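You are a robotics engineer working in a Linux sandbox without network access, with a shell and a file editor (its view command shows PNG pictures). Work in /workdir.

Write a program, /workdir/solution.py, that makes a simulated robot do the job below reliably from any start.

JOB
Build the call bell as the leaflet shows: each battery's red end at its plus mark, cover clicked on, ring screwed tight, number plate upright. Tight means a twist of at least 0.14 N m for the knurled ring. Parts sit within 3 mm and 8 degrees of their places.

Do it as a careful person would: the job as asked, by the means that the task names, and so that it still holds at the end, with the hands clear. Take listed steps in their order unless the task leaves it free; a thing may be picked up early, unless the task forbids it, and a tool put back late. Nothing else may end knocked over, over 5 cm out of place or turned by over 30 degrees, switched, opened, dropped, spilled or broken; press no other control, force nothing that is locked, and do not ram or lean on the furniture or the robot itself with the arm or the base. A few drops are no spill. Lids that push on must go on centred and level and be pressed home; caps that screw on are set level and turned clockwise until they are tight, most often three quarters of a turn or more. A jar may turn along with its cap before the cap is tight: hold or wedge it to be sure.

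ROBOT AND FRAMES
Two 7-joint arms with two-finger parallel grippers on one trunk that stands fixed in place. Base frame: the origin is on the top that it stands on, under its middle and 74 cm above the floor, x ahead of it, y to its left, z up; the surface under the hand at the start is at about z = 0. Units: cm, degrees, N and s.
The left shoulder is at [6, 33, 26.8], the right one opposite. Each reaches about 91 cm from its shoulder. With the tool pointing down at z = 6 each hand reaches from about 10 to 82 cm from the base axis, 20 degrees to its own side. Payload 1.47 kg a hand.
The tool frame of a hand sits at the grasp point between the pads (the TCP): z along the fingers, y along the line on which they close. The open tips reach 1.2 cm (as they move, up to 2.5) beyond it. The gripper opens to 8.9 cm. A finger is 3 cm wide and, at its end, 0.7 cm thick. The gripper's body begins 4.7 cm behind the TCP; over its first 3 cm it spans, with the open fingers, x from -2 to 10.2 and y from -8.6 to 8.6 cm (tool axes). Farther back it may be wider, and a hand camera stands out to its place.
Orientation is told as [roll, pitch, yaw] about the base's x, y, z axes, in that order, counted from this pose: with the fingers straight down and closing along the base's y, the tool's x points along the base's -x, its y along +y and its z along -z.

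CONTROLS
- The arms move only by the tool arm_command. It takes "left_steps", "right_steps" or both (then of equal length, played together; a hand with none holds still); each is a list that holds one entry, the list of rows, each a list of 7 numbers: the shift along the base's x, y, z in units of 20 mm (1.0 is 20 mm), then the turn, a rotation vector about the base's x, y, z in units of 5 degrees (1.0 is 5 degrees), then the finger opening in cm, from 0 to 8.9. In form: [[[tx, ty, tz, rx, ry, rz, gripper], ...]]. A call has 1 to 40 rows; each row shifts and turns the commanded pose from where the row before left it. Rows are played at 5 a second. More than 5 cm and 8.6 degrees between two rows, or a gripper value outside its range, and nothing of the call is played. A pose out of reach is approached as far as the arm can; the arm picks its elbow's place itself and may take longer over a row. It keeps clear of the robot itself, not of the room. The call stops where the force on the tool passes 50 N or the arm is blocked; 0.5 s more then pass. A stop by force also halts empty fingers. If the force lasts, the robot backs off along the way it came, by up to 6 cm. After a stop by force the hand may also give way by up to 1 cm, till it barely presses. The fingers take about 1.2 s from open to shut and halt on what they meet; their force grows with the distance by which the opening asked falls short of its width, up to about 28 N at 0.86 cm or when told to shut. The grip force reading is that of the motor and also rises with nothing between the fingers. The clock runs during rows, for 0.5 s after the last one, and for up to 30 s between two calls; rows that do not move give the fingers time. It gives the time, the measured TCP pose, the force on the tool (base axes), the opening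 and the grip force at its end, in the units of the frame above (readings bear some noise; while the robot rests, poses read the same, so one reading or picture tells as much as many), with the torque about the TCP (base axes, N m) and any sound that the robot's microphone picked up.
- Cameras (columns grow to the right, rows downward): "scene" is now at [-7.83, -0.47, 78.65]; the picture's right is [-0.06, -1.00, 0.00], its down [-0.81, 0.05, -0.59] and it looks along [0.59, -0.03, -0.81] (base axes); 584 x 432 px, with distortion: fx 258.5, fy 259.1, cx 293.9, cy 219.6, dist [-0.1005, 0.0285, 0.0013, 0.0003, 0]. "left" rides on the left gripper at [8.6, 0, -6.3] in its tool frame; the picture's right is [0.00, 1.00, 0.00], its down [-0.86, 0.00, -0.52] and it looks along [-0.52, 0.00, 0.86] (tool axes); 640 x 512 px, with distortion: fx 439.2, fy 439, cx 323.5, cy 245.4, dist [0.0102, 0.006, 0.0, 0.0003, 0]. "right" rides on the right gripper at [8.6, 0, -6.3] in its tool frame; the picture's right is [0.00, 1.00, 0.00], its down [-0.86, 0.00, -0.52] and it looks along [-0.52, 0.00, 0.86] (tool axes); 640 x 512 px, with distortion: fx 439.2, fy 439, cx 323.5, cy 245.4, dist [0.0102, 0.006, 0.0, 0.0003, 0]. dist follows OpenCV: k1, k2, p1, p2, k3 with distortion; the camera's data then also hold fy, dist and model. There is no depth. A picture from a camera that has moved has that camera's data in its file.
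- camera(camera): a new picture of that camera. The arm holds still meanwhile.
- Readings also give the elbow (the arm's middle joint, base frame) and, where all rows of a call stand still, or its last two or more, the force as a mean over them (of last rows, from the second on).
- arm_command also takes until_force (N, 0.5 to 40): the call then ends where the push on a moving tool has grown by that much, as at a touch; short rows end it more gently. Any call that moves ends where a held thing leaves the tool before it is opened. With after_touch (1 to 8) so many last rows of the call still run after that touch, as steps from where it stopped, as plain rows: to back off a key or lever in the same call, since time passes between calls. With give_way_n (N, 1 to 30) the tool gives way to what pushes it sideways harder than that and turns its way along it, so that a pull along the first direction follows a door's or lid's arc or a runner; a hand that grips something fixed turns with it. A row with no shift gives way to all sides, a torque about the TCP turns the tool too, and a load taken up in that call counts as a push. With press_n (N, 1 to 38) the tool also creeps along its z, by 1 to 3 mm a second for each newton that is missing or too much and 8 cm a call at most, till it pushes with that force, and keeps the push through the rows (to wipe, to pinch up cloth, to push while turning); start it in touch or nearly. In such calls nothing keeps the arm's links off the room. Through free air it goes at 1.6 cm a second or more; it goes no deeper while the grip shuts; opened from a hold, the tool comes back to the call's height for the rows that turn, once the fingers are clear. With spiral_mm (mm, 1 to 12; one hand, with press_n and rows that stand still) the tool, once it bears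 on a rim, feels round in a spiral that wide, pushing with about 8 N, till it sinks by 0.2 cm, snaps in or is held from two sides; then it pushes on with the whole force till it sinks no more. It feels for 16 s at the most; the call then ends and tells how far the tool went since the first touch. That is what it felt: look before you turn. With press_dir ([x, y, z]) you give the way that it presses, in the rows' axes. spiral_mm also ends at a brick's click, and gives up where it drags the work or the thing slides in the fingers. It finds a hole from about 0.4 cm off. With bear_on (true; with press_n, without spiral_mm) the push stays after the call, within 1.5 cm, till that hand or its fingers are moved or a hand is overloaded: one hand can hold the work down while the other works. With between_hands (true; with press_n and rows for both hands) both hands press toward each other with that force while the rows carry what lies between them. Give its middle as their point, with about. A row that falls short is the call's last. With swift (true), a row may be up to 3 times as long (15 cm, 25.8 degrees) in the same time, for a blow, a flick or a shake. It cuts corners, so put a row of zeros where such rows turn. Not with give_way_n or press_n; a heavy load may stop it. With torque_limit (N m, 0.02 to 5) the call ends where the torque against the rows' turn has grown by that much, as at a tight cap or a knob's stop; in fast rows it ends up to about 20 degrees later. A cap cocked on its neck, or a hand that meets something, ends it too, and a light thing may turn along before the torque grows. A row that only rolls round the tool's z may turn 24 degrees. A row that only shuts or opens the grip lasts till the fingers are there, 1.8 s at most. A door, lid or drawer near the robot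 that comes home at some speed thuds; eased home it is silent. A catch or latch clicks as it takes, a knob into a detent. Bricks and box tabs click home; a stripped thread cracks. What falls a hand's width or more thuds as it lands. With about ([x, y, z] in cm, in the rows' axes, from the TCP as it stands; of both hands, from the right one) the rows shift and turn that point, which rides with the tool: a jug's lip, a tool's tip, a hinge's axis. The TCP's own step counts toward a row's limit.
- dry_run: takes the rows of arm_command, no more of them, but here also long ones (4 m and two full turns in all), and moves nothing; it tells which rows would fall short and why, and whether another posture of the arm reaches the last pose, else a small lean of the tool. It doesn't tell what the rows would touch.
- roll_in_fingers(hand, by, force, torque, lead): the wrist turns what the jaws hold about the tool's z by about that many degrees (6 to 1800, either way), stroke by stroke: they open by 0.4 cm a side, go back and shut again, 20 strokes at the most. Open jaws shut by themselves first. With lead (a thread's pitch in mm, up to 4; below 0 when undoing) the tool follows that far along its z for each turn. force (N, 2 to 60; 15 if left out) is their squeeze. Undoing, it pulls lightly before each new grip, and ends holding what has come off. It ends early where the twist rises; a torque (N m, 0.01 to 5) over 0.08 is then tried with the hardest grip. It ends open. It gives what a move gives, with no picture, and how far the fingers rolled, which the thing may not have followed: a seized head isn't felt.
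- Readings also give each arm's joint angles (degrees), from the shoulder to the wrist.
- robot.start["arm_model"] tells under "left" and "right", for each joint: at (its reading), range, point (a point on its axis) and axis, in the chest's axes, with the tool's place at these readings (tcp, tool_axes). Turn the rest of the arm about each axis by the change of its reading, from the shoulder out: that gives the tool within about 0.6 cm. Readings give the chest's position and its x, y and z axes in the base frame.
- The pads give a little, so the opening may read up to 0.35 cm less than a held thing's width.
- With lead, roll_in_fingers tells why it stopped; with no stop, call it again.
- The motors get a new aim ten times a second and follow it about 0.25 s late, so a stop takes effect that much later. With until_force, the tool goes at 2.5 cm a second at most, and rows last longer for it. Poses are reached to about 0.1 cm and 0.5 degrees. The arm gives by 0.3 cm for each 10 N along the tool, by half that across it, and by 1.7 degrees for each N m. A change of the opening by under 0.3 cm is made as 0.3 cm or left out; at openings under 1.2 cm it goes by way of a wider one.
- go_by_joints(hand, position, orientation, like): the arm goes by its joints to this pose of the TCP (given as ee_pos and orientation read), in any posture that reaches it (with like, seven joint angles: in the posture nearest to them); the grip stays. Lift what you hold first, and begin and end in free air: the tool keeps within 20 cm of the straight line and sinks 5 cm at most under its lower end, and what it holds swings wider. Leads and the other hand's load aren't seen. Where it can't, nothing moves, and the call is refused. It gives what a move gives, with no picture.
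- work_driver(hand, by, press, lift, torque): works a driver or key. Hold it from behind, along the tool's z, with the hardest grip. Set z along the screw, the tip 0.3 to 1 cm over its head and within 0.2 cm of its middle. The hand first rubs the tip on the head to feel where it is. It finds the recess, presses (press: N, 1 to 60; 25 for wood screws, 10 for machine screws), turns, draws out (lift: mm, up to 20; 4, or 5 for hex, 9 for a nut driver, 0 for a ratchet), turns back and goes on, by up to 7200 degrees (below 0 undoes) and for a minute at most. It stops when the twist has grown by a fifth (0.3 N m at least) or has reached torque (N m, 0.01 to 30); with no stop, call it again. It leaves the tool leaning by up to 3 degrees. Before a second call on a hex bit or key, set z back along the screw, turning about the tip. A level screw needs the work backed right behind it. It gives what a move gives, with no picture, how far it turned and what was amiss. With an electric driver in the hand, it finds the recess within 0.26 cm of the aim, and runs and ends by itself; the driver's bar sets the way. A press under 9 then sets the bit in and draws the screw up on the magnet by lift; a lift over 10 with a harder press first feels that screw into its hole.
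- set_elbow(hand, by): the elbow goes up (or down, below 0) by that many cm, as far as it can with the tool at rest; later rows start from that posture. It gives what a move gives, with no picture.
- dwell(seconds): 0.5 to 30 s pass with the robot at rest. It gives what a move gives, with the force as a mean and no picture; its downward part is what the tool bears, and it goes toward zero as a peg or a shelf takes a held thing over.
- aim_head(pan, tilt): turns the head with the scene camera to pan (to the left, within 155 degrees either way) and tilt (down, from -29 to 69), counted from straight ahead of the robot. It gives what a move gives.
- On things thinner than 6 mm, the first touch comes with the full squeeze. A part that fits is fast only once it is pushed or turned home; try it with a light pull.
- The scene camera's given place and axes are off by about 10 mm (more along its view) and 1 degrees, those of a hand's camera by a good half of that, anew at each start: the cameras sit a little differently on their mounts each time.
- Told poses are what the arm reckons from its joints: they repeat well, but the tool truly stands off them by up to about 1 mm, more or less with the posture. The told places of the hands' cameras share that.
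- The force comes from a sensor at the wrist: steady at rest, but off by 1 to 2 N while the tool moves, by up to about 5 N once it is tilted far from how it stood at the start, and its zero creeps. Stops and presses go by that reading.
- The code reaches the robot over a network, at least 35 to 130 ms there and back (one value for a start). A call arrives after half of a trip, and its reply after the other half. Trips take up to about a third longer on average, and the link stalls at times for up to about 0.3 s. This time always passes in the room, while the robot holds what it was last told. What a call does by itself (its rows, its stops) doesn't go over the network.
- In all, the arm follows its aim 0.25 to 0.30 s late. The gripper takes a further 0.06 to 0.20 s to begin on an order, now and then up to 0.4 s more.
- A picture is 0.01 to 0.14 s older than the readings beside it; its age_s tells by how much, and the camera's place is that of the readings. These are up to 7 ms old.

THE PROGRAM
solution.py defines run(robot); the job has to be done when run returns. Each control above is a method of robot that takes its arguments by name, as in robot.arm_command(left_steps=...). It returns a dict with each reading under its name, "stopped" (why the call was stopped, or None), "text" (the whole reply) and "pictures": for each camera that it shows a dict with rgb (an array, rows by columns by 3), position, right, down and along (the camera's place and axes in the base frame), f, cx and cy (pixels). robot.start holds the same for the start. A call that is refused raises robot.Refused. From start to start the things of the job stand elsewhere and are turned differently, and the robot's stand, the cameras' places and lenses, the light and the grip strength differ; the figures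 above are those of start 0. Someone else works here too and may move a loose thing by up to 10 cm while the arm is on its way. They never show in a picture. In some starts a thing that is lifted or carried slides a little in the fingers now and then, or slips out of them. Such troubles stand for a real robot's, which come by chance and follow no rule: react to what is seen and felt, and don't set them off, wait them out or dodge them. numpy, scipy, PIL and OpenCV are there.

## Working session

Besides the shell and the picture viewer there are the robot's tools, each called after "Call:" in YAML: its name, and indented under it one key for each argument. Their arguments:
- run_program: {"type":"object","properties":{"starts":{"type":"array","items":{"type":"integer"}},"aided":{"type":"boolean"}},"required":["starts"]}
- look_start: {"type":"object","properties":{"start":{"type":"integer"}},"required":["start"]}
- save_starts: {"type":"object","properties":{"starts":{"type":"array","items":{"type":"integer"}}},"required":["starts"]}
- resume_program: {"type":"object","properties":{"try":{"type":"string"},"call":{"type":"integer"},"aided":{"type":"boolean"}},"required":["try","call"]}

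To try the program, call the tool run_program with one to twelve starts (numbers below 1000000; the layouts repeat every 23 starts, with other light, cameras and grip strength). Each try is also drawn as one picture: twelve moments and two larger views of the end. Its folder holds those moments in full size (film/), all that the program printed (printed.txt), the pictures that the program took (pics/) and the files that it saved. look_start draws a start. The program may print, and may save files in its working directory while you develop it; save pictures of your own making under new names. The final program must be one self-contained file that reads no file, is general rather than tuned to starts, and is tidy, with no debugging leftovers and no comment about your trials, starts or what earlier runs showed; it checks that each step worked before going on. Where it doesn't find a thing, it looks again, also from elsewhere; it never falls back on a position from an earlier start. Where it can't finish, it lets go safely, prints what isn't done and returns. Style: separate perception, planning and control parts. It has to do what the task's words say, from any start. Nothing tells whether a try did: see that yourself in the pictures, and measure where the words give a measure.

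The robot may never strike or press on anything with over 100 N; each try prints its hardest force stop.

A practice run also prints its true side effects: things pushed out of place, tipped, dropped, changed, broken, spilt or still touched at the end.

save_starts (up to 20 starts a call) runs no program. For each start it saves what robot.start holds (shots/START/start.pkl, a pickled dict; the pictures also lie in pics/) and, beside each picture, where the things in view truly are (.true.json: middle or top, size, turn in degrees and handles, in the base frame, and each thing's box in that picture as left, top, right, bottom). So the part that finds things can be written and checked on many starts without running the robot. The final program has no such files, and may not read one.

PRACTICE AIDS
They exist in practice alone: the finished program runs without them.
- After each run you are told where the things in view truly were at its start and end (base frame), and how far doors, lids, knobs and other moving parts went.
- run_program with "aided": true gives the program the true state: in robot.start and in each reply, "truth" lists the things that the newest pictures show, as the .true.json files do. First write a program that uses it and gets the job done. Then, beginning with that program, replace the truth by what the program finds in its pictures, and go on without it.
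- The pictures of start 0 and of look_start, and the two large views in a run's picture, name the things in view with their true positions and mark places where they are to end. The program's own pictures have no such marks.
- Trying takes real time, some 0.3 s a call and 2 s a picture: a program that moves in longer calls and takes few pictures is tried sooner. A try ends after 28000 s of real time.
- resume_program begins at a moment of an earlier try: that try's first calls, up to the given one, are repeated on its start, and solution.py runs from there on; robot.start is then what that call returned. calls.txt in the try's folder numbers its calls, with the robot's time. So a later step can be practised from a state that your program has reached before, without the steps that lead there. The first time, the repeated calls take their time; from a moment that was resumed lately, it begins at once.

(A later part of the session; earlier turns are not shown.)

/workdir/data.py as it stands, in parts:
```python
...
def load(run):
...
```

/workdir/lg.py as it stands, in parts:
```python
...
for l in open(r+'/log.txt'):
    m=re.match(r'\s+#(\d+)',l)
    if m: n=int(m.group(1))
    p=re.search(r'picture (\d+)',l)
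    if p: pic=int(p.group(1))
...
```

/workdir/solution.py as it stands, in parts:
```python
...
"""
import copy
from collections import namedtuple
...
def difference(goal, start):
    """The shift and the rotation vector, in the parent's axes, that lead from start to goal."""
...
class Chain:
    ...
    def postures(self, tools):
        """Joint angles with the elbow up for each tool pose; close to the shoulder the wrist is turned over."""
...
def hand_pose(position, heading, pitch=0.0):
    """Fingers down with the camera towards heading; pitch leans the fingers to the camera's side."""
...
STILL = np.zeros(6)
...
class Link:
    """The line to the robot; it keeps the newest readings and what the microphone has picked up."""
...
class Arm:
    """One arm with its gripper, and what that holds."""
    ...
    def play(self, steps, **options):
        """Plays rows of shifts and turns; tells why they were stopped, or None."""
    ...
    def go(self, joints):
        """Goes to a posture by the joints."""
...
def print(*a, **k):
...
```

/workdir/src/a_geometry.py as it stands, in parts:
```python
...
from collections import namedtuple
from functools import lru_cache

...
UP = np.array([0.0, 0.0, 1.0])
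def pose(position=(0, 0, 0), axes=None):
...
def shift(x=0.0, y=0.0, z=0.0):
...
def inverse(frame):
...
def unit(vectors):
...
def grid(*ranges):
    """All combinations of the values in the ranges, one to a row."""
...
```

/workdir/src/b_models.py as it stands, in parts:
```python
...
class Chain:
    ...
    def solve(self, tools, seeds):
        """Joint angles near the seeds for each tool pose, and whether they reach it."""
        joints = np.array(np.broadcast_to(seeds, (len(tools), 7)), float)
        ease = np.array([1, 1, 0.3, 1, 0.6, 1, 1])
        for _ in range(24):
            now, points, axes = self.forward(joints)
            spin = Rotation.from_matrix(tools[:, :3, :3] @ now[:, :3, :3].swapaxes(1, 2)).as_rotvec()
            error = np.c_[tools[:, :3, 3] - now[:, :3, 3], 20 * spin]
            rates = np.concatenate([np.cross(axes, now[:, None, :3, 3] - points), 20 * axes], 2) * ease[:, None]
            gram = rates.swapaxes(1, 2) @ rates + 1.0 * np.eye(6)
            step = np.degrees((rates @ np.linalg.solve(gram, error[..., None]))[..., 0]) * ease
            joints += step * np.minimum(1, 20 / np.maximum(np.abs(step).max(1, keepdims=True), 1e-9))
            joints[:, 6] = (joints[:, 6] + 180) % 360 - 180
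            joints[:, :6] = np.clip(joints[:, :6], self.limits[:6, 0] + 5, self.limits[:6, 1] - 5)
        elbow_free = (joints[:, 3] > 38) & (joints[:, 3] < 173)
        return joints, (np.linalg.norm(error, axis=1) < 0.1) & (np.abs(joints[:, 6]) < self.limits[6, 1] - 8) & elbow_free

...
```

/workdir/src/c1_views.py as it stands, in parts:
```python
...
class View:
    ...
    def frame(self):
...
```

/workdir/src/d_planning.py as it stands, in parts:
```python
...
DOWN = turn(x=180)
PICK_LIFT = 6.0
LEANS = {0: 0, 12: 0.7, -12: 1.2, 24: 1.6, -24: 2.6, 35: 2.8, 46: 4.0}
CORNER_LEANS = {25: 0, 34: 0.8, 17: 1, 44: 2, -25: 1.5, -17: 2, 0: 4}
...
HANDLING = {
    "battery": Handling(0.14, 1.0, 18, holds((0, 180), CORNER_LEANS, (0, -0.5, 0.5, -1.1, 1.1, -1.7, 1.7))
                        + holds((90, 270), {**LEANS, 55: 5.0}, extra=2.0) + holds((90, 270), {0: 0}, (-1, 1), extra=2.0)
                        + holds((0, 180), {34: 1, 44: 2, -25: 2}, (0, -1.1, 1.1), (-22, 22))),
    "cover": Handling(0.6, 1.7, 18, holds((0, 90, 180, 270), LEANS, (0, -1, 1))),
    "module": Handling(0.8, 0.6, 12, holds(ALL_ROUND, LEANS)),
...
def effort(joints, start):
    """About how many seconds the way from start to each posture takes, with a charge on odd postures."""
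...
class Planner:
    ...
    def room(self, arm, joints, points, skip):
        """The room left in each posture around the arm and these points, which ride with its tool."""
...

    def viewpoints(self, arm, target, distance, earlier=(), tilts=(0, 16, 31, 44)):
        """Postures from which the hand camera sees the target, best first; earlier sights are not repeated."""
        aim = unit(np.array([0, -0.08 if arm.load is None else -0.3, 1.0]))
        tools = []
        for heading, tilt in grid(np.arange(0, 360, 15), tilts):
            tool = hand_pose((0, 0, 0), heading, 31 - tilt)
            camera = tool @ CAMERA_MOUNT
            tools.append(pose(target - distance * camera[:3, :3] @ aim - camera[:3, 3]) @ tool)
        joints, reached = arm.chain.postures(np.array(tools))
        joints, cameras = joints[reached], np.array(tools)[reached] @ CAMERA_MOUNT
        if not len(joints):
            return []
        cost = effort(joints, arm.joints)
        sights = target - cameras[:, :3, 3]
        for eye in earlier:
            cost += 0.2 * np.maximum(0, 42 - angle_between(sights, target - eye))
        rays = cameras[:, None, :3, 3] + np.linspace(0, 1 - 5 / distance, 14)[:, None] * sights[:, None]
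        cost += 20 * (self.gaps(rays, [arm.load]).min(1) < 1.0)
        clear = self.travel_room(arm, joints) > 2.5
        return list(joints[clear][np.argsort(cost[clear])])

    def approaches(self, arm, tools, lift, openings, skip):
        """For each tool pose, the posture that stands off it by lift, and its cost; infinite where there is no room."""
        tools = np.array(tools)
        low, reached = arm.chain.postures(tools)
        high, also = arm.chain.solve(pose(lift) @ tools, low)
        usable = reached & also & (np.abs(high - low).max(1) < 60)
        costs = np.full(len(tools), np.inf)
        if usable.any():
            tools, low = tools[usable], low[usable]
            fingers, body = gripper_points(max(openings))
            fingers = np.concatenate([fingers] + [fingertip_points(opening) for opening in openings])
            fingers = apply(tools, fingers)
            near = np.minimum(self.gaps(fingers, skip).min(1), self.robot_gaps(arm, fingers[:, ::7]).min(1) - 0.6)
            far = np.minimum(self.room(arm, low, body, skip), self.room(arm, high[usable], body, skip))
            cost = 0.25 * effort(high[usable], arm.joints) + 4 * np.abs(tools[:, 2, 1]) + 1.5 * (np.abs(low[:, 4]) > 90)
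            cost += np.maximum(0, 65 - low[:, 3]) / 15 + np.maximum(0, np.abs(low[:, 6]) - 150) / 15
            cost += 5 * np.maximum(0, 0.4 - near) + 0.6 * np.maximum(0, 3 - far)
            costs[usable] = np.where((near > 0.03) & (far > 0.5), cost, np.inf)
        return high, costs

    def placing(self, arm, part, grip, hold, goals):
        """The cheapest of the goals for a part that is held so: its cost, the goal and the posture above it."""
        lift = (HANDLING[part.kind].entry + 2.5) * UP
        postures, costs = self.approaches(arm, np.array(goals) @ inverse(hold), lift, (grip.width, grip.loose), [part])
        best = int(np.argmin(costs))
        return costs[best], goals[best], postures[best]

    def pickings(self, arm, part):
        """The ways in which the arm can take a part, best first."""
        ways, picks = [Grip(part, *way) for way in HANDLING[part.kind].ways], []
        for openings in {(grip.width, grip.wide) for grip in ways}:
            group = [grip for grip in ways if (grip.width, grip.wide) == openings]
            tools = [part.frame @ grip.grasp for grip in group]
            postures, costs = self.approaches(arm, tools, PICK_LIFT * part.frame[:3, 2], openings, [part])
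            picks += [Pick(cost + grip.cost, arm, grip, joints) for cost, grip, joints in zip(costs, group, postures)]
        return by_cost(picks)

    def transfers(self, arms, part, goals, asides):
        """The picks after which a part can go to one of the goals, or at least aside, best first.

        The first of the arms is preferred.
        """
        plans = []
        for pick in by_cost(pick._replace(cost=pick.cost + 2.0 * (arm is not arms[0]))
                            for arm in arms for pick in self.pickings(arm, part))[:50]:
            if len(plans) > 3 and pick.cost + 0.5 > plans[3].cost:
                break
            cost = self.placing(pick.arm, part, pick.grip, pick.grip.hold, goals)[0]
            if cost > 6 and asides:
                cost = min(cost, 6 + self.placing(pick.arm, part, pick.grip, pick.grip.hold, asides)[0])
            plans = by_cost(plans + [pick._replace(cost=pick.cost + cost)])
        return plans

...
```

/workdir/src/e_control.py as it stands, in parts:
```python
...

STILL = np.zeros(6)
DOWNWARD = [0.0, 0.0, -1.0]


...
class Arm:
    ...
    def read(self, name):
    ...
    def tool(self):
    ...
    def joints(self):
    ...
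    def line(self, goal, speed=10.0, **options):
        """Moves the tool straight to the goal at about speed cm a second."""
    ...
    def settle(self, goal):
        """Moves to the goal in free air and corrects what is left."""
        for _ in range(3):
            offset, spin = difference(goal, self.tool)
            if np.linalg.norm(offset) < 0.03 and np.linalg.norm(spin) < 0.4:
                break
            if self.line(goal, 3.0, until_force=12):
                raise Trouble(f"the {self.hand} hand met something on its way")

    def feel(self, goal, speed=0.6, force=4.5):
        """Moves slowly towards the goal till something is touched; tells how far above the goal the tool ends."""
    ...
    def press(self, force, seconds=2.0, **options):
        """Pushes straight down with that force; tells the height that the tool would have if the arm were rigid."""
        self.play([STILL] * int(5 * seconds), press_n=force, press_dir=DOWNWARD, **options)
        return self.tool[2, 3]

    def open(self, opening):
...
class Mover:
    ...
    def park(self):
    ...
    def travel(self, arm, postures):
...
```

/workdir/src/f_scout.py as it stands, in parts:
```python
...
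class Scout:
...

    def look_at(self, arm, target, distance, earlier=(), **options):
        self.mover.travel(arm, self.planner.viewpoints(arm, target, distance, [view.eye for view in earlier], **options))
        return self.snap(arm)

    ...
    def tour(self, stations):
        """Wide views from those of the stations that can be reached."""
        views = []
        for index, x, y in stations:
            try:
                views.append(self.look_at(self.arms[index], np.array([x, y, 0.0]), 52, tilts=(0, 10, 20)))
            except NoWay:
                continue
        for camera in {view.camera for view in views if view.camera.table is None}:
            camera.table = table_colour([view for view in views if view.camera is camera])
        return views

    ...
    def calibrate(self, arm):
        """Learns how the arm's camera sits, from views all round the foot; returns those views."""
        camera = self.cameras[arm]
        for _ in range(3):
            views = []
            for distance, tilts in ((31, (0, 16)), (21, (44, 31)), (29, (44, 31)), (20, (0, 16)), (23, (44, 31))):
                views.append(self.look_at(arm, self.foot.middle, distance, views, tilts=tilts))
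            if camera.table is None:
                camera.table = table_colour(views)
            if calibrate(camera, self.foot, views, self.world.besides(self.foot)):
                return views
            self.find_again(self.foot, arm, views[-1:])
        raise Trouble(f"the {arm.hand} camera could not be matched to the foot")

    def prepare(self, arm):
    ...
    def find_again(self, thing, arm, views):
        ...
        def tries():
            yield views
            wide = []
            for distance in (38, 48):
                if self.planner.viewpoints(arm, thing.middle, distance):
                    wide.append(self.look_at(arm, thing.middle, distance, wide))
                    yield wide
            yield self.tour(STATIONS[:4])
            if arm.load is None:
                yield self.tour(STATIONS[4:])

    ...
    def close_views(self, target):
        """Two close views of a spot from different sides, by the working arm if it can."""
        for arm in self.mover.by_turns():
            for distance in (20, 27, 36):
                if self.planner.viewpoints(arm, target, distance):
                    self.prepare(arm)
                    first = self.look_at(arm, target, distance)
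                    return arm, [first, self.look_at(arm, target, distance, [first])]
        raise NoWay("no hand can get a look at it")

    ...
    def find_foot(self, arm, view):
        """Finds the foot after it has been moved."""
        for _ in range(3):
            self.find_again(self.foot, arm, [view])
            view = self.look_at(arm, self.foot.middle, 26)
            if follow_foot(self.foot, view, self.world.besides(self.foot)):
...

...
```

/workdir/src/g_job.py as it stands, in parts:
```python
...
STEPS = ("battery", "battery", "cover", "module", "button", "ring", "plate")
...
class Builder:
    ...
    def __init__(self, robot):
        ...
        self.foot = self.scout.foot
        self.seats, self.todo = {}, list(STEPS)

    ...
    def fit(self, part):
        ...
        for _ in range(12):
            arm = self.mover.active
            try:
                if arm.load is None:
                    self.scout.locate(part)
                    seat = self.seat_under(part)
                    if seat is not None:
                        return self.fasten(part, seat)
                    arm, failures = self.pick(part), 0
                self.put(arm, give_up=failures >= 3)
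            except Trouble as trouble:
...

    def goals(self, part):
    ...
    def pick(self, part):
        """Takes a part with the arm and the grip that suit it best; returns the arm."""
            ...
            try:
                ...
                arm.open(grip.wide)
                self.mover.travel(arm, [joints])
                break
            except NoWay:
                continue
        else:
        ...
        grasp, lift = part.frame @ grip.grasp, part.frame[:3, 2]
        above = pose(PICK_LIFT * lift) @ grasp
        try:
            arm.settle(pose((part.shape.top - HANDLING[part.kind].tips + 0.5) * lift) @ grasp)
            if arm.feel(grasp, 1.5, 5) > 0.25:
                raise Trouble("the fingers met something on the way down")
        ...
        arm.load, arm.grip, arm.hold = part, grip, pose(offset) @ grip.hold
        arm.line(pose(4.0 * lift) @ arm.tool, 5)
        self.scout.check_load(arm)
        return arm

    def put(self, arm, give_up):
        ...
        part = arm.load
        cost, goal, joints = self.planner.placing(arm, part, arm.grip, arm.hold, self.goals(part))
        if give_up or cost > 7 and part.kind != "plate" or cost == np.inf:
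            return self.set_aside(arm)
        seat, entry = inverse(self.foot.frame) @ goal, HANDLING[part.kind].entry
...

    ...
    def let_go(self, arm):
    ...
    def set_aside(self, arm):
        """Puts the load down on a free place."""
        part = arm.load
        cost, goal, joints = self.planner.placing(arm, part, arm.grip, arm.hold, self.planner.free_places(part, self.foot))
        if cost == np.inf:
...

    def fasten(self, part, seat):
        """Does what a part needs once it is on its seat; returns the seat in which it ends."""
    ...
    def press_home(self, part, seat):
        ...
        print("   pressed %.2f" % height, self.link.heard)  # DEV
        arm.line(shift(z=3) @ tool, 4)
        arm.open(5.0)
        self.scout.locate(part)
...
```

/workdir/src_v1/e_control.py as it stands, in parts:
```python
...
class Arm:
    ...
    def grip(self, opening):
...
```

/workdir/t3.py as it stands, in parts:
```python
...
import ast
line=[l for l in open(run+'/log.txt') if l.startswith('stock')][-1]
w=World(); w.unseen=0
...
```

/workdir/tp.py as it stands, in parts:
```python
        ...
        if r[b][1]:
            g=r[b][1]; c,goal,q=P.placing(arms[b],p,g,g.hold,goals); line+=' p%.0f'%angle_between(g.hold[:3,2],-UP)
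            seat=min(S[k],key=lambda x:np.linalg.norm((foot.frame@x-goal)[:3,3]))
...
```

View /workdir/v/a.png

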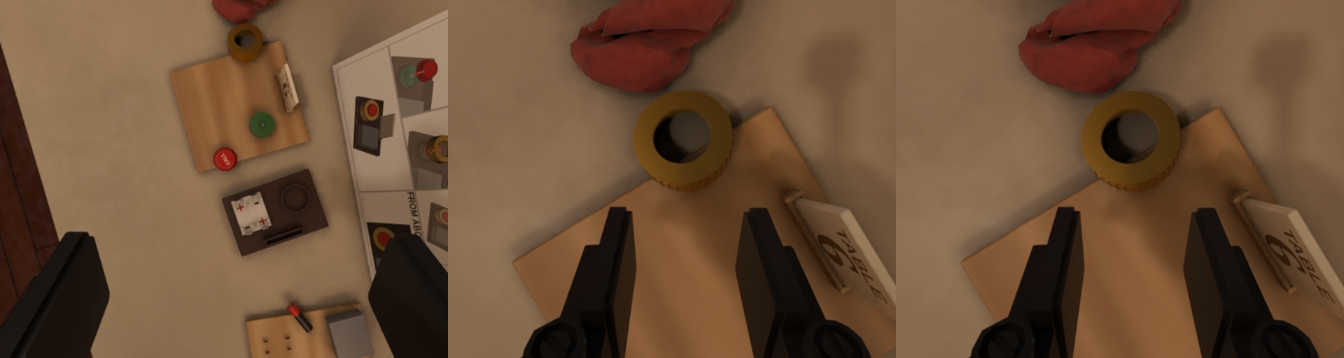

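```bash
cd /workdir && cat > e2.py <<'E'
def run(robot):
    link=Link(robot); a=Arm(link,'left')
    a.go(a.chain.postures(hand_pose((45,25,34),30)[None])[0][0])
    def mv(v,n=1,still=1,**o):
        t=a.tool; a.play([np.r_[v]/n]*n+[STILL]*still,**o); d=np.r_[difference(a.tool,t)]
        print(np.array(v,float),n,still,o,'->',d)
    for o in ({}, dict(until_force=12)):
        mv([2,0,-2,0,0,0],5,**o)
        for s in (0,0,.03,.03,.03,-.03,-.03,-.03,.06,-.06,.06,.06,-.1,.1,.1,-.2,.2): mv([s,0,0,0,0,0],**o)
    for s in (.03,-.03,.06,-.06,.06,-.1): mv([0,s,s,0,0,0],1,4)
    for s in (.3,.3,-.3,-.3,.6,-.6): mv([0,0,0,0,0,s])
E
cat src/*.py e2.py > solution.py && sed -i 's/^import copy/import copy\nimport numpy; numpy.set_printoptions(precision=2,suppress=True,linewidth=200)/' solution.py
```

```text
(no output)
```

Call:
run_program:
  starts: [0]
  aided: true

```text
start 0: the program ran to its end; ended at 60 s after 49 calls; force stops 0; side effects: none; picture: runs/018_start0/film.png
truly, at the start (base frame, cm): call bell foot middle [55.2, 5.6, 1.4], turned 95.0 degrees; bell battery middle [38.1, 6.1, 1.7], turned -65.0 degrees; bell battery middle [29.3, 11.2, 1.7], turned 174.0 degrees; radio module middle [69.4, 4.3, 2.1], turned -167.0 degrees; bell button middle [65.6, 11.3, 1.8], turned 20.0 degrees; table number plate middle [73.5, -0.6, 4.0], turned -178.0 degrees; battery cover middle [33.6, -0.7, 2.1], turned -89.0 degrees; knurled ring middle [82.7, 3.6, 1.9], turned 12.0 degrees; call bell leaflet middle [54.4, -17.6, 13.3], turned 176.0 degrees; battery board middle [31.3, 5.9, 0.9], turned 174.0 degrees; bell parts board middle [73.3, 6.9, 1.0], turned -178.0 degrees
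truly, at the end (base frame, cm): call bell foot middle [55.2, 5.6, 1.4], turned 95.0 degrees; bell battery middle [38.1, 6.1, 1.7], turned -65.0 degrees; bell battery middle [29.3, 11.2, 1.7], turned 174.0 degrees; radio module middle [69.4, 4.3, 2.1], turned -167.0 degrees; bell button middle [65.6, 11.3, 1.8], turned 20.0 degrees; table number plate middle [73.5, -0.6, 4.0], turned -178.0 degrees; battery cover middle [33.6, -0.7, 2.1], turned -89.0 degrees; knurled ring middle [82.7, 3.6, 1.9], turned 12.0 degrees; call bell leaflet middle [54.4, -17.6, 13.3], turned 176.0 degrees; battery board middle [31.3, 5.9, 0.9], turned 174.0 degrees; bell parts board middle [73.3, 6.9, 1.0], turned -178.0 degrees
02 -0.09 -0.05 -0.  ]
[ 2.  0. -2.  0.  0.  0.] 5 1 {'until_force': 12} -> [ 2.06  0.02 -1.97  0.    0.    0.  ]
[0. 0. 0. 0. 0. 0.] 1 1 {'until_force': 12} -> [-0.01  0.   -0.02  0.09  0.05  0.  ]
[0. 0. 0. 0. 0. 0.] 1 1 {'until_force': 12} -> [0. 0. 0. 0. 0. 0.]
[0.03 0.   0.   0.   0.   0.  ] 1 1 {'until_force': 12} -> [0. 0. 0. 0. 0. 0.]
[0.03 0.   0.   0.   0.   0.  ] 1 1 {'until_force': 12} -> [0. 0. 0. 0. 0. 0.]
[0.03 0.   0.   0.   0.   0.  ] 1 1 {'until_force': 12} -> [ 0.11 -0.03 -0.02  0.    0.    0.  ]
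[-0.03  0.    0.    0.    0.    0.  ] 1 1 {'until_force': 12} -> [0.   0.   0.01 0.   0.   0.  ]
[-0.03  0.    0.    0.    0.    0.  ] 1 1 {'until_force': 12} -> [-0.14  0.03 -0.02 -0.09 -0.05 -0.  ]
[-0.03  0.    0.    0.    0.    0.  ] 1 1 {'until_force': 12} -> [ 0.01  0.   -0.01  0.09  0.05  0.  ]
[0.06 0.   0.   0.   0.   0.  ] 1 1 {'until_force': 12} -> [0. 0. 0. 0. 0. 0.]
[-0.06  0.    0.    0.    0.    0.  ] 1 1 {'until_force': 12} -> [0. 0. 0. 0. 0. 0.]
[0.06 0.   0.   0.   0.   0.  ] 1 1 {'until_force': 12} -> [0. 0. 0. 0. 0. 0.]
[0.06 0.   0.   0.   0.   0.  ] 1 1 {'until_force': 12} -> [ 0.11 -0.01  0.01  0.    0.    0.  ]
[-0.1  0.   0.   0.   0.   0. ] 1 1 {'until_force': 12} -> [-0.1   0.    0.04 -0.09 -0.05 -0.  ]
[0.1 0.  0.  0.  0.  0. ] 1 1 {'until_force': 12} -> [ 0.09  0.01 -0.03  0.09  0.05  0.  ]
[0.1 0.  0.  0.  0.  0. ] 1 1 {'until_force': 12} -> [0.12 0.01 0.   0.   0.   0.  ]
[-0.2  0.   0.   0.   0.   0. ] 1 1 {'until_force': 12} -> [-0.24 -0.02  0.01 -0.09 -0.05 -0.  ]
[0.2 0.  0.  0.  0.  0. ] 1 1 {'until_force': 12} -> [ 0.21 -0.01 -0.02  0.09  0.05  0.  ]
[0.   0.03 0.03 0.   0.   0.  ] 1 4 {} -> [-0.01  0.    0.01  0.    0.    0.  ]
[ 0.   -0.03 -0.03  0.    0.    0.  ] 1 4 {} -> [0. 0. 0. 0. 0. 0.]
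[0.   0.06 0.06 0.   0.   0.  ] 1 4 {} -> [0.04 0.13 0.08 0.   0.   0.  ]
[ 0.   -0.06 -0.06  0.    0.    0.  ] 1 4 {} -> [-0.02 -0.13 -0.1   0.    0.    0.  ]
[0.   0.06 0.06 0.   0.   0.  ] 1 4 {} -> [0.01 0.08 0.09 0.   0.   0.  ]
[ 0.  -0.1 -0.1  0.   0.   0. ] 1 4 {} -> [ 0.01 -0.07 -0.09  0.    0.    0.  ]
[0.  0.  0.  0.  0.  0.3] 1 1 {} -> [ 0.   0.   0.  -0.  -0.   0.5]
[0.  0.  0.  0.  0.  0.3] 1 1 {} -> [0. 0. 0. 0. 0. 0.]
[ 0.   0.   0.   0.   0.  -0.3] 1 1 {} -> [0. 0. 0. 0. 0. 0.]
[ 0.   0.   0.   0.   0.  -0.3] 1 1 {} -> [ 0.    0.   -0.01  0.    0.   -0.5 ]
[0.  0.  0.  0.  0.  0.6] 1 1 {} -> [ 0.   0.   0.  -0.  -0.   0.8]
[ 0.   0.   0.   0.   0.  -0.6] 1 1 {} -> [ 0.    0.   -0.01  0.   -0.   -0.5 ]
```

```bash
cd /workdir && cat > ed.py <<'E'
import sys
def ed(f,*pairs):
    f='src/'+f if not f.startswith('/') else f
    s=open(f).read()
    for a,b in zip(pairs[::2],pairs[1::2]):
        if s.count(a)!=1: print('!!',s.count(a),f,a[:70]); continue
        s=s.replace(a,b)
    open(f,'w').write(s)
E
python - <<'E'
from ed import ed
ed('b_models.py','(joints[:, 3] > 38)','(joints[:, 3] > 28)')
ed('d_planning.py',
'PICK_LIFT = 6.0\n','PICK_LIFT, PICK_BACK = 2.8, 3.2\n',
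'35: 2.8, 46: 4.0}','35: 2.8, 46: 4.0, 55: 5.5}',
'{**LEANS, 55: 5.0}','LEANS',
'''    def viewpoints(self, arm, target, distance, earlier=(), tilts=(0, 16, 31, 44)):
        """Postures from which the hand camera sees the target, best first; earlier sights are not repeated."""
        aim = unit(np.array([0, -0.08 if arm.load is None else -0.3, 1.0]))
        tools = []
        for heading, tilt in grid(np.arange(0, 360, 15), tilts):
''','''    def viewpoints(self, arm, target, distances, earlier=(), tilts=(0, 16, 31, 44)):
        """Postures from which the hand camera sees the target, best first; near ones and new sights are preferred."""
        aim = unit(np.array([0, -0.08 if arm.load is None else -0.3, 1.0]))
        tools = []
        for heading, tilt, distance in grid(np.arange(0, 360, 15), tilts, distances):
''',
'''        cost = effort(joints, arm.joints)
        sights = target - cameras[:, :3, 3]
''','''        sights = target - cameras[:, :3, 3]
        lengths = np.linalg.norm(sights, axis=1)
        cost = effort(joints, arm.joints) + 0.4 * lengths
''',
'''np.linspace(0, 1 - 5 / distance, 14)[:, None] * sights[:, None]''','''np.linspace(0, 1 - 5 / lengths, 14).T[..., None] * sights[:, None]''',
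'''    def approaches(self, arm, tools, lift, openings, skip):
        """For each tool pose, the posture that stands off it by lift, and its cost; infinite where there is no room."""
''','''    def approaches(self, arm, tools, lift, openings, skip, back=0.0, slack=0.0):
        """For each tool pose, the posture that stands off it by lift and back, and its cost.

        The cost is infinite where there is no room, though the fingers may lack as much as slack.
        """
''',
'pose(lift) @ tools, low)','pose(lift) @ tools @ shift(z=-back), low)',
'(near > 0.03) & (far > 0.5)','(near > 0.03 - slack) & (far > 0.5 - slack)',
'''    def placing(self, arm, part, grip, hold, goals):
        """The cheapest of the goals for a part that is held so: its cost, the goal and the posture above it."""
        lift = (HANDLING[part.kind].entry + 2.5) * UP
        postures, costs = self.approaches(arm, np.array(goals) @ inverse(hold), lift, (grip.width, grip.loose), [part])
''','''    def placing(self, arm, part, grip, goals):
        """The cheapest of the goals for a part in that grip: its cost, the goal and the posture above it.

        A part that is in the hand already counts as it truly sits there, and may be let go a little above the goal.
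        """
        hold, slack = (arm.hold, 0.2) if arm.load is part else (grip.hold, 0.0)
        tools, lift = shift(z=slack) @ np.array(goals) @ inverse(hold), (HANDLING[part.kind].entry + 2.5) * UP
        postures, costs = self.approaches(arm, tools, lift, (grip.width, grip.loose), [part], slack=slack)
''',
'PICK_LIFT * part.frame[:3, 2], openings, [part])','PICK_LIFT * part.frame[:3, 2], openings, [part], PICK_BACK)',
'pick.grip, pick.grip.hold, goals)','pick.grip, goals)',
'pick.grip, pick.grip.hold, asides)','pick.grip, asides)',
)
ed('f_scout.py',
'''    def look_at(self, arm, target, distance, earlier=(), **options):
        self.mover.travel(arm, self.planner.viewpoints(arm, target, distance, [view.eye for view in earlier], **options))''',
'''    def look_at(self, arm, target, distances, earlier=(), **options):
        self.mover.travel(arm, self.planner.viewpoints(arm, target, distances, [view.eye for view in earlier], **options))''',
'np.array([x, y, 0.0]), 52, tilts','np.array([x, y, 0.0]), [52], tilts',
'self.foot.middle, distance, views, tilts=tilts','self.foot.middle, [distance, distance + 9], views, tilts=tilts',
'''                if self.planner.viewpoints(arm, thing.middle, distance):
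                    wide.append(self.look_at(arm, thing.middle, distance, wide))''',
'''                if self.planner.viewpoints(arm, thing.middle, [distance]):
                    wide.append(self.look_at(arm, thing.middle, [distance], wide))''',
'''            for distance in (20, 27, 36):
                if self.planner.viewpoints(arm, target, distance):
                    self.prepare(arm)
                    first = self.look_at(arm, target, distance)
                    return arm, [first, self.look_at(arm, target, distance, [first])]
''','''            if self.planner.viewpoints(arm, target, CLOSE):
                self.prepare(arm)
                first = self.look_at(arm, target, CLOSE)
                return arm, [first, self.look_at(arm, target, CLOSE, [first])]
''',
'self.foot.middle, 26)','self.foot.middle, [26, 34])',
'KIT = {','CLOSE = (20, 27, 36)\nKIT = {',
)
ed('e_control.py',
'''        """Moves to the goal in free air and corrects what is left."""
        for _ in range(3):
            offset, spin = difference(goal, self.tool)
            if np.linalg.norm(offset) < 0.03 and np.linalg.norm(spin) < 0.4:''',
'''        """Moves to the goal in free air and corrects what is left."""
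        for _ in range(3):
            offset, spin = difference(goal, self.tool)
            if np.linalg.norm(offset * (1, 1, 0.4)) < 0.06 and np.linalg.norm(spin) < 0.6:''',
'''        """Pushes straight down with that force; tells the height that the tool would have if the arm were rigid."""
        self.play([STILL] * int(5 * seconds), press_n=force, press_dir=DOWNWARD, **options)
        return self.tool[2, 3]
''','''        """Pushes straight down with that force, then eases off; tells how low the tool came."""
        idle = self.read("ft_force")[2]
        self.play([STILL] * int(5 * seconds), press_n=force, press_dir=DOWNWARD, **options)
        height = self.tool[2, 3]
        self.play([np.r_[GIVE * np.clip(self.read("ft_force")[2] - idle - 2, 0, 50) * UP, 0, 0, 0] / 2] * 2)
        return height
''',
'STILL = np.zeros(6)\n','STILL = np.zeros(6)\nGIVE = 0.05  # cm by which the arm yields to each newton\n',
)
ed('g_job.py',
'''        above = pose(PICK_LIFT * lift) @ grasp
        try:
            arm.settle(pose((part.shape.top - HANDLING[part.kind].tips + 0.5) * lift) @ grasp)
''','''        above = pose(PICK_LIFT * lift) @ grasp
        try:
            arm.settle(above)
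''',
'''        arm.line(pose(4.0 * lift) @ arm.tool, 5)
''','''        arm.line(above, 5)
        arm.line(above @ shift(z=-PICK_BACK / 2), 5)
''',
'arm.grip, arm.hold, self.goals(part))','arm.grip, self.goals(part))',
'arm.grip, arm.hold, self.planner.free_places','arm.grip, self.planner.free_places',
'''        if give_up or cost > 7 and part.kind != "plate" or cost == np.inf:
''','''        print("   placing %.1f" % cost)  # DEV
        if give_up or cost > (7 if part.kind != "plate" and part not in self.restaged else 99):
''',
'''        self.mover.travel(arm, [joints])
        goal = goal @ inverse(arm.hold)
''','''        self.mover.travel(arm, [joints])
        self.restaged.add(part)
        goal = goal @ inverse(arm.hold)
''',
'self.seats, self.todo = {}, list(STEPS)','self.seats, self.todo, self.restaged = {}, list(STEPS), set()',
'''        arm = self.mover.active
        for step in (lambda: arm.load is None or self.set_aside(arm), self.mover.park):
            try:
                step()
            except Trouble as trouble:
                print(trouble)
''','''        arm = self.mover.active
        for step in (self.set_aside, self.set_down):
            with suppress(Trouble):
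                if arm.load is not None:
                    step(arm)
        with suppress(Trouble):
            self.mover.park()
''',
'''    def fasten(self''','''    def set_down(self, arm):
        """Puts the load down on whatever is right below it."""
        arm.feel(shift(z=-arm.load.frame[2, 3] - 0.6) @ arm.tool, 2.0)
        self.let_go(arm)

    def fasten(self''',
'''        arm.line(shift(z=3) @ tool, 4)
''','''        if part.kind == "cover" and "snap" not in self.link.heard:
            arm.press(38, 4)
        arm.line(shift(z=3) @ tool, 4)
''',
'''                    arm, failures = self.pick(part), 0
''','''                    arm, failures, self.link.heard = self.pick(part), 0, ""
''',
)
ed('a_geometry.py','from functools','from contextlib import suppress\nfrom functools')
E
./build.sh; sed -i 's/g.hold,goals)/goals)/' tp.py; python t2.py 2 4 5 14
```

```text
2 [14. -9.] | l 5.0 w2.3 p25 c0.0  r3 | l 5.9 w2.3 p17 c1.0  r3 | l 6.1 w2.3 p25 c1.0  r3 4s
2 [ 17. -29.] | l 5.7 w2.3 p25 c1.5  r3 | l 6.4 w2.3 p17 c2.0  r3 | l 6.7 w2.3 p25 c2.5  r3 6s
4 [20. 26.] | l 5.6 w2.3 p25 c1.5  r1 | r 6.3 w2.3 p25 c0.0  r3 | l 6.7 w2.3 p25 c2.5  r1 2s
4 [7. 3.] 2s
5 [ 12. -23.] | l 5.0 w2.3 p25 c0.0  r4 | l 5.6 w2.3 p25 c1.0  r4 | l 6.4 w2.3 p25 c1.5  r4 4s
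5 [ 16. -34.] | l 8.2 w2.3 p17 c2.0  r3 | l 8.4 w2.3 p17 c3.0  r3 | l 11.4 w3.4 p25 c6.4  r3 6s
14 [ 7. 20.] | r 8.9 w2.3 p34 c0.8  r4 | r 9.0 w2.3 p25 c1.5  r3 | r 9.0 w2.3 p34 c1.8  r3 3s
14 [ 2. 13.] | l 15.8 w5.8 p12 c2.7 FLIP r4 | l 16.0 w5.8 p12 c3.2 FLIP r6 | l 16.1 w2.3 p17 c2.0 FLIP r5 10s
```

Call:
run_program:
  starts: [0,3,1,6,8,10,2,14]

```text
start 0: the program ran to its end; ended at 1234 s after 787 calls; force stops 0; side effects: none; picture: runs/019_start0/film.png
truly, at the start (base frame, cm): call bell foot middle [55.2, 5.6, 1.4], turned 95.0 degrees; bell battery middle [38.1, 6.1, 1.7], turned -65.0 degrees; bell battery middle [29.3, 11.2, 1.7], turned 174.0 degrees; radio module middle [69.4, 4.3, 2.1], turned -167.0 degrees; bell button middle [65.6, 11.3, 1.8], turned 20.0 degrees; table number plate middle [73.5, -0.6, 4.0], turned -178.0 degrees; battery cover middle [33.6, -0.7, 2.1], turned -89.0 degrees; knurled ring middle [82.7, 3.6, 1.9], turned 12.0 degrees; call bell leaflet middle [54.4, -17.6, 13.3], turned 176.0 degrees; battery board middle [31.3, 5.9, 0.9], turned 174.0 degrees; bell parts board middle [73.3, 6.9, 1.0], turned -178.0 degrees
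truly, at the end (base frame, cm): call bell foot middle [54.7, 5.9, 1.4], turned 96.0 degrees; bell button middle [56.4, 2.3, 3.8], turned 10.0 degrees; table number plate middle [45.4, 5.6, 0.3], turned 103.0 degrees; battery cover middle [55.5, 9.7, 2.5], turned -84.0 degrees; knurled ring middle [56.3, 2.3, 2.6], turned 41.0 degrees
Not done: plate (the plate could not be fitted)

start 3: the program ran to its end; ended at 666 s after 403 calls; force stops 0; side effects: none; picture: runs/019_start3/film.png
truly, at the start (base frame, cm): call bell foot middle [49.2, 17.4, 1.4], turned 174.0 degrees; bell battery middle [35.1, 23.2, 1.7], turned -148.0 degrees; bell battery middle [27.6, 18.4, 1.7], turned -175.0 degrees; radio module middle [63.9, 25.8, 2.1], turned -149.0 degrees; bell button middle [78.9, 13.9, 1.8], turned 67.0 degrees; table number plate middle [71.4, 9.9, 4.0], turned -176.0 degrees; battery cover middle [34.5, 10.4, 2.1], turned -64.0 degrees; knurled ring middle [71.0, 16.4, 2.1], turned -176.0 degrees; call bell leaflet middle [52.9, -6.4, 13.3], turned -176.0 degrees; battery board middle [30.5, 13.6, 0.9], turned -175.0 degrees; bell parts board middle [70.9, 17.4, 1.0], turned -176.0 degrees
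truly, at the end (base frame, cm): call bell foot middle [48.8, 17.3, 1.4], turned 174.0 degrees; bell button middle [52.7, 18.1, 3.8], turned 39.0 degrees; table number plate middle [48.5, 13.4, 4.4], turned 174.0 degrees; battery cover middle [45.3, 18.8, 2.5], turned -6.0 degrees; knurled ring middle [52.6, 18.1, 2.6], turned -129.0 degrees
The call bell is built.

start 1: the program ran to its end; ended at 727 s after 462 calls; force stops 0; side effects: none; picture: runs/019_start1/film.png
truly, at the start (base frame, cm): call bell foot middle [53.4, 13.1, 1.4], turned -102.0 degrees; bell battery middle [40.9, 15.9, 1.7], turned -98.0 degrees; bell battery middle [22.0, 8.9, 0.7], turned 8.0 degrees; radio module middle [72.5, 22.4, 1.7], turned -56.0 degrees; bell button middle [71.2, 13.1, 1.8], turned -62.0 degrees; table number plate middle [76.8, 4.9, 4.0], turned -173.0 degrees; battery cover middle [37.7, 4.1, 2.1], turned 46.0 degrees; knurled ring middle [78.4, 11.3, 2.1], turned -81.0 degrees; call bell leaflet middle [55.0, -16.9, 13.3], turned -177.0 degrees; battery board middle [34.1, 8.1, 0.9], turned -180.0 degrees
truly, at the end (base frame, cm): call bell foot middle [53.2, 13.2, 1.4], turned -103.0 degrees; bell button middle [52.9, 17.0, 3.8], turned -62.0 degrees; table number plate middle [57.0, 12.3, 4.4], turned -103.0 degrees; battery cover middle [51.2, 9.8, 2.5], turned 77.0 degrees; knurled ring middle [52.8, 17.0, 2.6], turned -116.0 degrees
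The call bell is built.

start 6: the program ran to its end; ended at 528 s after 321 calls; force stops 0; side effects: none; picture: runs/019_start6/film.png
truly, at the start (base frame, cm): call bell foot middle [49.0, 10.9, 1.4], turned -174.0 degrees; bell battery middle [36.3, 10.8, 1.7], turned -19.0 degrees; bell battery middle [23.2, 19.3, 0.7], turned 85.0 degrees; radio module middle [74.6, 9.1, 2.1], turned -156.0 degrees; bell button middle [63.6, 19.0, 1.8], turned -109.0 degrees; table number plate middle [73.4, 4.8, 4.0], turned -167.0 degrees; battery cover middle [34.8, 1.3, 2.1], turned -126.0 degrees; knurled ring middle [65.4, 6.1, 2.1], turned 101.0 degrees; call bell leaflet middle [54.7, -15.0, 13.3], turned -173.0 degrees; battery board middle [30.7, 8.0, 0.9], turned -172.0 degrees; bell parts board middle [71.8, 12.1, 1.0], turned -167.0 degrees
truly, at the end (base frame, cm): call bell foot middle [48.6, 10.8, 1.4], turned -173.0 degrees; bell button middle [52.2, 12.4, 3.8], turned -112.0 degrees; table number plate middle [49.1, 7.0, 4.4], turned -173.0 degrees; battery cover middle [44.8, 11.6, 2.5], turned -173.0 degrees; knurled ring middle [52.2, 12.5, 2.6], turned 71.0 degrees
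The call bell is built.

start 8: the program ran to its end; ended at 405 s after 259 calls; force stops 0; side effects: none; picture: runs/019_start8/film.png
truly, at the start (base frame, cm): call bell foot middle [50.7, 6.4, 1.4], turned 30.0 degrees; bell battery middle [37.2, 22.9, 0.7], turned -86.0 degrees; bell battery middle [25.8, 15.9, 1.7], turned -118.0 degrees; radio module middle [71.3, 18.7, 2.1], turned 91.0 degrees; bell button middle [78.2, 14.0, 1.8], turned -66.0 degrees; table number plate middle [71.0, 2.4, 4.0], turned 177.0 degrees; battery cover middle [33.4, 3.9, 2.1], turned -76.0 degrees; knurled ring middle [71.3, 8.9, 2.1], turned 177.0 degrees; call bell leaflet middle [51.3, -13.8, 13.3], turned 179.0 degrees; battery board middle [31.7, 11.1, 0.9], turned 179.0 degrees; bell parts board middle [71.3, 9.9, 1.0], turned 177.0 degrees
truly, at the end (base frame, cm): call bell foot middle [50.6, 6.5, 1.4], turned 30.0 degrees; radio module middle [48.0, 3.5, 2.5], turned 6.0 degrees; bell button middle [48.0, 3.6, 3.8], turned -93.0 degrees; table number plate middle [71.0, 2.4, 4.0], turned 177.0 degrees; battery cover middle [54.4, 7.3, 2.5], turned -150.0 degrees; knurled ring middle [71.3, 8.9, 2.1], turned 177.0 degrees
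Not done: button, ring, plate (the button could not be fitted)

start 10: the program ran to its end; ended at 568 s after 333 calls; force stops 1, the hardest at 50 N; side effects: none; picture: runs/019_start10/film.png
truly, at the start (base frame, cm): call bell foot middle [45.7, 8.2, 1.4], turned 85.0 degrees; bell battery middle [25.5, 19.6, 1.7], turned 160.0 degrees; bell battery middle [16.0, 18.6, 1.5], turned -174.0 degrees; radio module middle [64.2, 19.7, 2.1], turned -66.0 degrees; bell button middle [71.2, 17.7, 1.8], turned 20.0 degrees; table number plate middle [62.6, 5.6, 4.0], turned 178.0 degrees; battery cover middle [16.4, 4.7, 2.1], turned 132.0 degrees; knurled ring middle [62.9, 12.1, 2.1], turned 178.0 degrees; call bell leaflet middle [35.3, -14.7, 13.3], turned -173.0 degrees; bell parts board middle [63.0, 13.1, 1.0], turned 178.0 degrees; battery board middle [21.6, 9.5, 0.9], turned -165.0 degrees
truly, at the end (base frame, cm): call bell foot middle [45.5, 8.3, 1.4], turned 86.0 degrees; bell button middle [46.4, 4.5, 3.8], turned -39.0 degrees; table number plate middle [41.6, 8.5, 4.4], turned 86.0 degrees; battery cover middle [46.9, 11.9, 2.5], turned 86.0 degrees; knurled ring middle [46.4, 4.5, 2.6], turned 136.0 degrees
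The call bell is built.

start 2: the program ran to its end; ended at 383 s after 212 calls; force stops 0; side effects: none; picture: runs/019_start2/film.png
truly, at the start (base frame, cm): call bell foot middle [19.9, 3.1, 1.4], turned -128.0 degrees; bell battery middle [13.6, -8.9, 0.7], turned 132.0 degrees; bell battery middle [17.3, -29.0, 0.7], turned 85.0 degrees; radio module middle [17.0, 22.0, 1.8], turned 7.0 degrees; bell button middle [35.3, 14.5, 1.6], turned -131.0 degrees; table number plate middle [35.0, 23.6, 4.0], turned -95.0 degrees; battery cover middle [27.0, -20.9, 2.1], turned 38.0 degrees; knurled ring middle [25.3, 29.9, 2.1], turned 39.0 degrees; call bell leaflet middle [52.4, 7.5, 13.3], turned -100.0 degrees; bell parts board middle [27.5, 24.3, 1.0], turned -95.0 degrees; battery board middle [26.4, -15.8, 0.9], turned -96.0 degrees
truly, at the end (base frame, cm): call bell foot middle [19.6, 3.0, 1.4], turned -128.0 degrees; radio module middle [18.0, 20.3, 2.1], turned 5.0 degrees; bell button middle [35.3, 14.5, 1.6], turned -131.0 degrees; table number plate middle [35.0, 23.6, 4.0], turned -95.0 degrees; battery cover middle [16.4, 0.9, 2.5], turned 52.0 degrees; knurled ring middle [25.3, 29.9, 2.1], turned 39.0 degrees
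Not done: module, button, ring, plate (the module could not be fitted)

start 14: the program ran to its end; ended at 254 s after 142 calls; force stops 0; side effects: none; picture: runs/019_start14/film.png
truly, at the start (base frame, cm): call bell foot middle [26.4, 24.9, 1.4], turned 65.0 degrees; bell battery middle [6.7, 20.1, 1.7], turned -137.0 degrees; bell battery middle [2.0, 13.2, 1.7], turned -4.0 degrees; radio module middle [30.6, 40.7, 2.1], turned 177.0 degrees; bell button middle [40.9, 50.3, 1.8], turned -60.0 degrees; table number plate middle [45.8, 32.4, 4.0], turned -141.0 degrees; battery cover middle [14.6, 9.7, 2.1], turned 16.0 degrees; knurled ring middle [41.7, 37.4, 2.1], turned -141.0 degrees; call bell leaflet middle [41.9, 4.9, 13.3], turned -137.0 degrees; bell parts board middle [41.0, 38.2, 1.0], turned -141.0 degrees; red uniform t-shirt middle [68.4, 46.4, 4.0], its own corners (two of the hem, then the upper outer ends) [[61.0, 55.7, 0.6], [69.9, 46.4, 0.2], [53.4, 46.8, 0.9], [68.0, 57.1, 0.1]], the middle of its top edge [73.6, 35.8, 0.5], 13% lying open
truly, at the end (base frame, cm): call bell foot middle [26.4, 24.9, 1.4], turned 65.0 degrees; bell battery middle [29.5, 29.0, 2.4], turned -115.0 degrees; bell battery middle [5.3, 12.8, 1.7], turned -4.0 degrees; radio module middle [30.6, 40.7, 2.1], turned 177.0 degrees; bell button middle [40.9, 50.3, 1.8], turned -60.0 degrees; table number plate middle [45.8, 32.4, 4.0], turned -141.0 degrees; battery cover middle [14.6, 9.7, 2.1], turned 16.0 degrees; knurled ring middle [41.7, 37.4, 2.1], turned -141.0 degrees
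Not done: battery, cover, module, button, ring, plate (the battery could not be fitted)
```

```bash
cd /workdir; cat > tr.py <<'E'
import sys,re,glob
# tr.py runprefix : only troubles and key events
for r in sorted(glob.glob('runs/'+sys.argv[1]+'*')):
    n=pic=0; out=[]; last=None
    for l in open(r+'/log.txt'):
        m=re.match(r'\s+#(\d+)',l)
        if m: n=int(m.group(1))
        p=re.search(r'picture (\d+)',l)
        if p: pic=int(p.group(1))
        l=l.strip(); t=None
        if re.match(r'(battery|cover|module|button|ring|plate): ',l): t=l[:60]
        elif 'REFUSED' in l: t='REFUSED'
        elif m and re.search(r'heard: (?!snap)|left the|passed|blocked|50 N|fell short|short',l): t=re.sub(r".*?\['",'',l)[:110]
        elif l.startswith(('Traceback','Not done')): t=l[:80]
        elif l.startswith('stroke') and 'None' not in l: t=' '.join(l.split()[:5])
        if t and t==last: out[-1]+='*'
        elif t: out.append('%d/p%d %s'%(n,pic,t))
        if t: last=t
    print(r[5:],n,'calls:',' | '.join(out))
E
python tr.py 019
```

```text
019_start0 787 calls: 228/p59 left hand out of reach, approached as far as the arm can: row 5 (row 5: the arm is stretched; short by 0.5 cm  | 229/p59 left hand out of reach, approached as far as the arm can: row 2 (row 2: the arm is stretched; short by 0.6 cm  | 230/p59 left hand out of reach, approached as far as the arm can: row 2 (row 2: the arm is stretched; short by 0.5 cm  | 233/p59 left hand out of reach, approached as far as the arm can: row 3 (row 3: the arm is stretched; short by 1.0 cm  | 291/p68 stroke 210 840 twist -0.14 | 348/p89 plate: the plate cannot be made out clearly* | 413/p120 REFUSED | 481/p151 plate: the plate cannot be made out clearly*** | 636/p223 plate: the plate is no longer where it was | 668/p239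 plate: the plate cannot be made out clearly** | 785/p292 plate: the plate is no longer where it was | 785/p292 Not done: plate (the plate could not be fitted)
019_start1 462 calls: 37/p13 stopped in row 3 (left hand): the held thing left the tool; the commanded pose is now the measured one'] | 37/p13 battery: the battery slipped out of the fingers | 50/p17 battery: the battery cannot be made out in the fingers* | 327/p76 stroke 210 840 twist -0.23
019_start10 333 calls: 62/p18 stops so far: 1, the hardest at 50 N', 'stopped in row 4 (left hand): the force on the tool passed its limit a | 63/p18 stops so far: 1, the hardest at 50 N']***************** | 90/p27 REFUSED* | 92/p27 stops so far: 1, the hardest at 50 N']*********** | 108/p31 stops so far: 1, the hardest at 50 N', 'stopped in row 12 (right hand): TOUCHt'] | 109/p31 the right tool went since the first touch: [-0.09, -0.05, -0.39]', 'stops so far: 1, the hardest at 50 N'] | 110/p31 stops so far: 1, the hardest at 50 N']********* | 122/p33 stops so far: 1, the hardest at 50 N', 'stopped in row 15 (right hand): TOUCHt'] | 123/p33 stops so far: 1, the hardest at 50 N']****************** | 150/p41 stops so far: 1, the hardest at 50 N', 'stopped in row 11 (right hand): TOUCHt'] | 151/p41 the right tool went since the first touch: [-0.17, -0.03, -1.4]', 'heard: snap', 'stops so far: 1, the hardest | 152/p41 stops so far: 1, the hardest at 50 N']******* | 162/p43 stops so far: 1, the hardest at 50 N', 'stopped in row 16 (right hand): TOUCHt'] | 163/p43 stops so far: 1, the hardest at 50 N']********************** | 194/p51 stops so far: 1, the hardest at 50 N', 'stopped in row 11 (left hand): TOUCHt'] | 195/p51 stops so far: 1, the hardest at 50 N']******************************************* | 255/p67 stops so far: 1, the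 hardest at 50 N', 'stopped in row 28 (left hand): TOUCHt'] | 256/p67 stops so far: 1, the hardest at 50 N']********************************** | 297/p73 stops so far: 1, the hardest at 50 N', 'stopped in row 30 (left hand): the torque grew by the amount asked; th | 298/p73 stops so far: 1, the hardest at 50 N']* | 299/p73 stroke 180 720 twist -0.25 | 300/p73 stops so far: 1, the hardest at 50 N']****************** | 325/p79 stops so far: 1, the hardest at 50 N', 'stopped in row 14 (left hand): TOUCHt'] | 326/p79 stops so far: 1, the hardest at 50 N']*****
019_start14 142 calls: 34/p12 REFUSED** | 56/p18 battery: the fingers did not close on it | 59/p19 REFUSED****** | 124/p32 battery: there is no clear way for the right arm | 125/p32 REFUSED | 125/p32 battery: there is no clear way for the right arm | 126/p32 REFUSED | 126/p32 battery: there is no clear way for the right arm | 127/p32 REFUSED | 127/p32 battery: there is no clear way for the right arm | 128/p32 REFUSED | 128/p32 battery: there is no clear way for the right arm | 129/p32 REFUSED | 129/p32 battery: there is no clear way for the right arm | 130/p32 REFUSED | 130/p32 battery: there is no clear way for the right arm | 131/p32 REFUSED | 131/p32 battery: there is no clear way for the right arm | 132/p32 REFUSED | 132/p32 battery: there is no clear way for the right arm | 133/p32 REFUSED | 133/p32 battery: there is no clear way for the right arm | 134/p32 REFUSED | 134/p32 battery: there is no clear way for the right arm | 135/p32 REFUSED | 135/p32 battery: there is no clear way for the right arm | 135/p32 Not done: battery, cover, module, button, ring, plate (the battery could not be  | 136/p32 REFUSED
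019_start2 212 calls: 58/p20 battery: the battery cannot be made out in the fingers | 194/p50 REFUSED | 194/p50 module: there is no clear way for the left arm | 195/p50 REFUSED | 195/p50 module: there is no clear way for the left arm | 196/p50 REFUSED | 196/p50 module: there is no clear way for the left arm | 197/p50 REFUSED | 197/p50 module: there is no clear way for the left arm | 198/p50 REFUSED | 198/p50 module: there is no clear way for the left arm | 199/p50 REFUSED | 199/p50 module: there is no clear way for the left arm | 200/p50 REFUSED | 200/p50 module: there is no clear way for the left arm | 201/p50 REFUSED | 201/p50 module: there is no clear way for the left arm | 202/p50 REFUSED | 202/p50 module: there is no clear way for the left arm | 203/p50 REFUSED | 203/p50 module: there is no clear way for the left arm | 204/p50 REFUSED | 204/p50 module: there is no clear way for the left arm | 205/p50 REFUSED | 205/p50 module: there is no clear way for the left arm | 205/p50 Not done: module, button, ring, plate (the module could not be fitted) | 206/p50 REFUSED
019_start3 403 calls: 79/p23 stopped in row 3 (left hand): the held thing left the tool; the commanded pose is now the measured one'] | 79/p23 battery: the battery slipped out of the fingers | 368/p91 stroke 210 840 twist -0.23
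019_start6 321 calls: 290/p68 stroke 210 840 twist -0.21
019_start8 259 calls: 78/p24 battery: the battery cannot be made out in the fingers** | 233/p60 button: it did not go into its seat** | 254/p64 button: there is no free place for it******** | 254/p64 Not done: button, ring, plate (the button could not be fitted)
```

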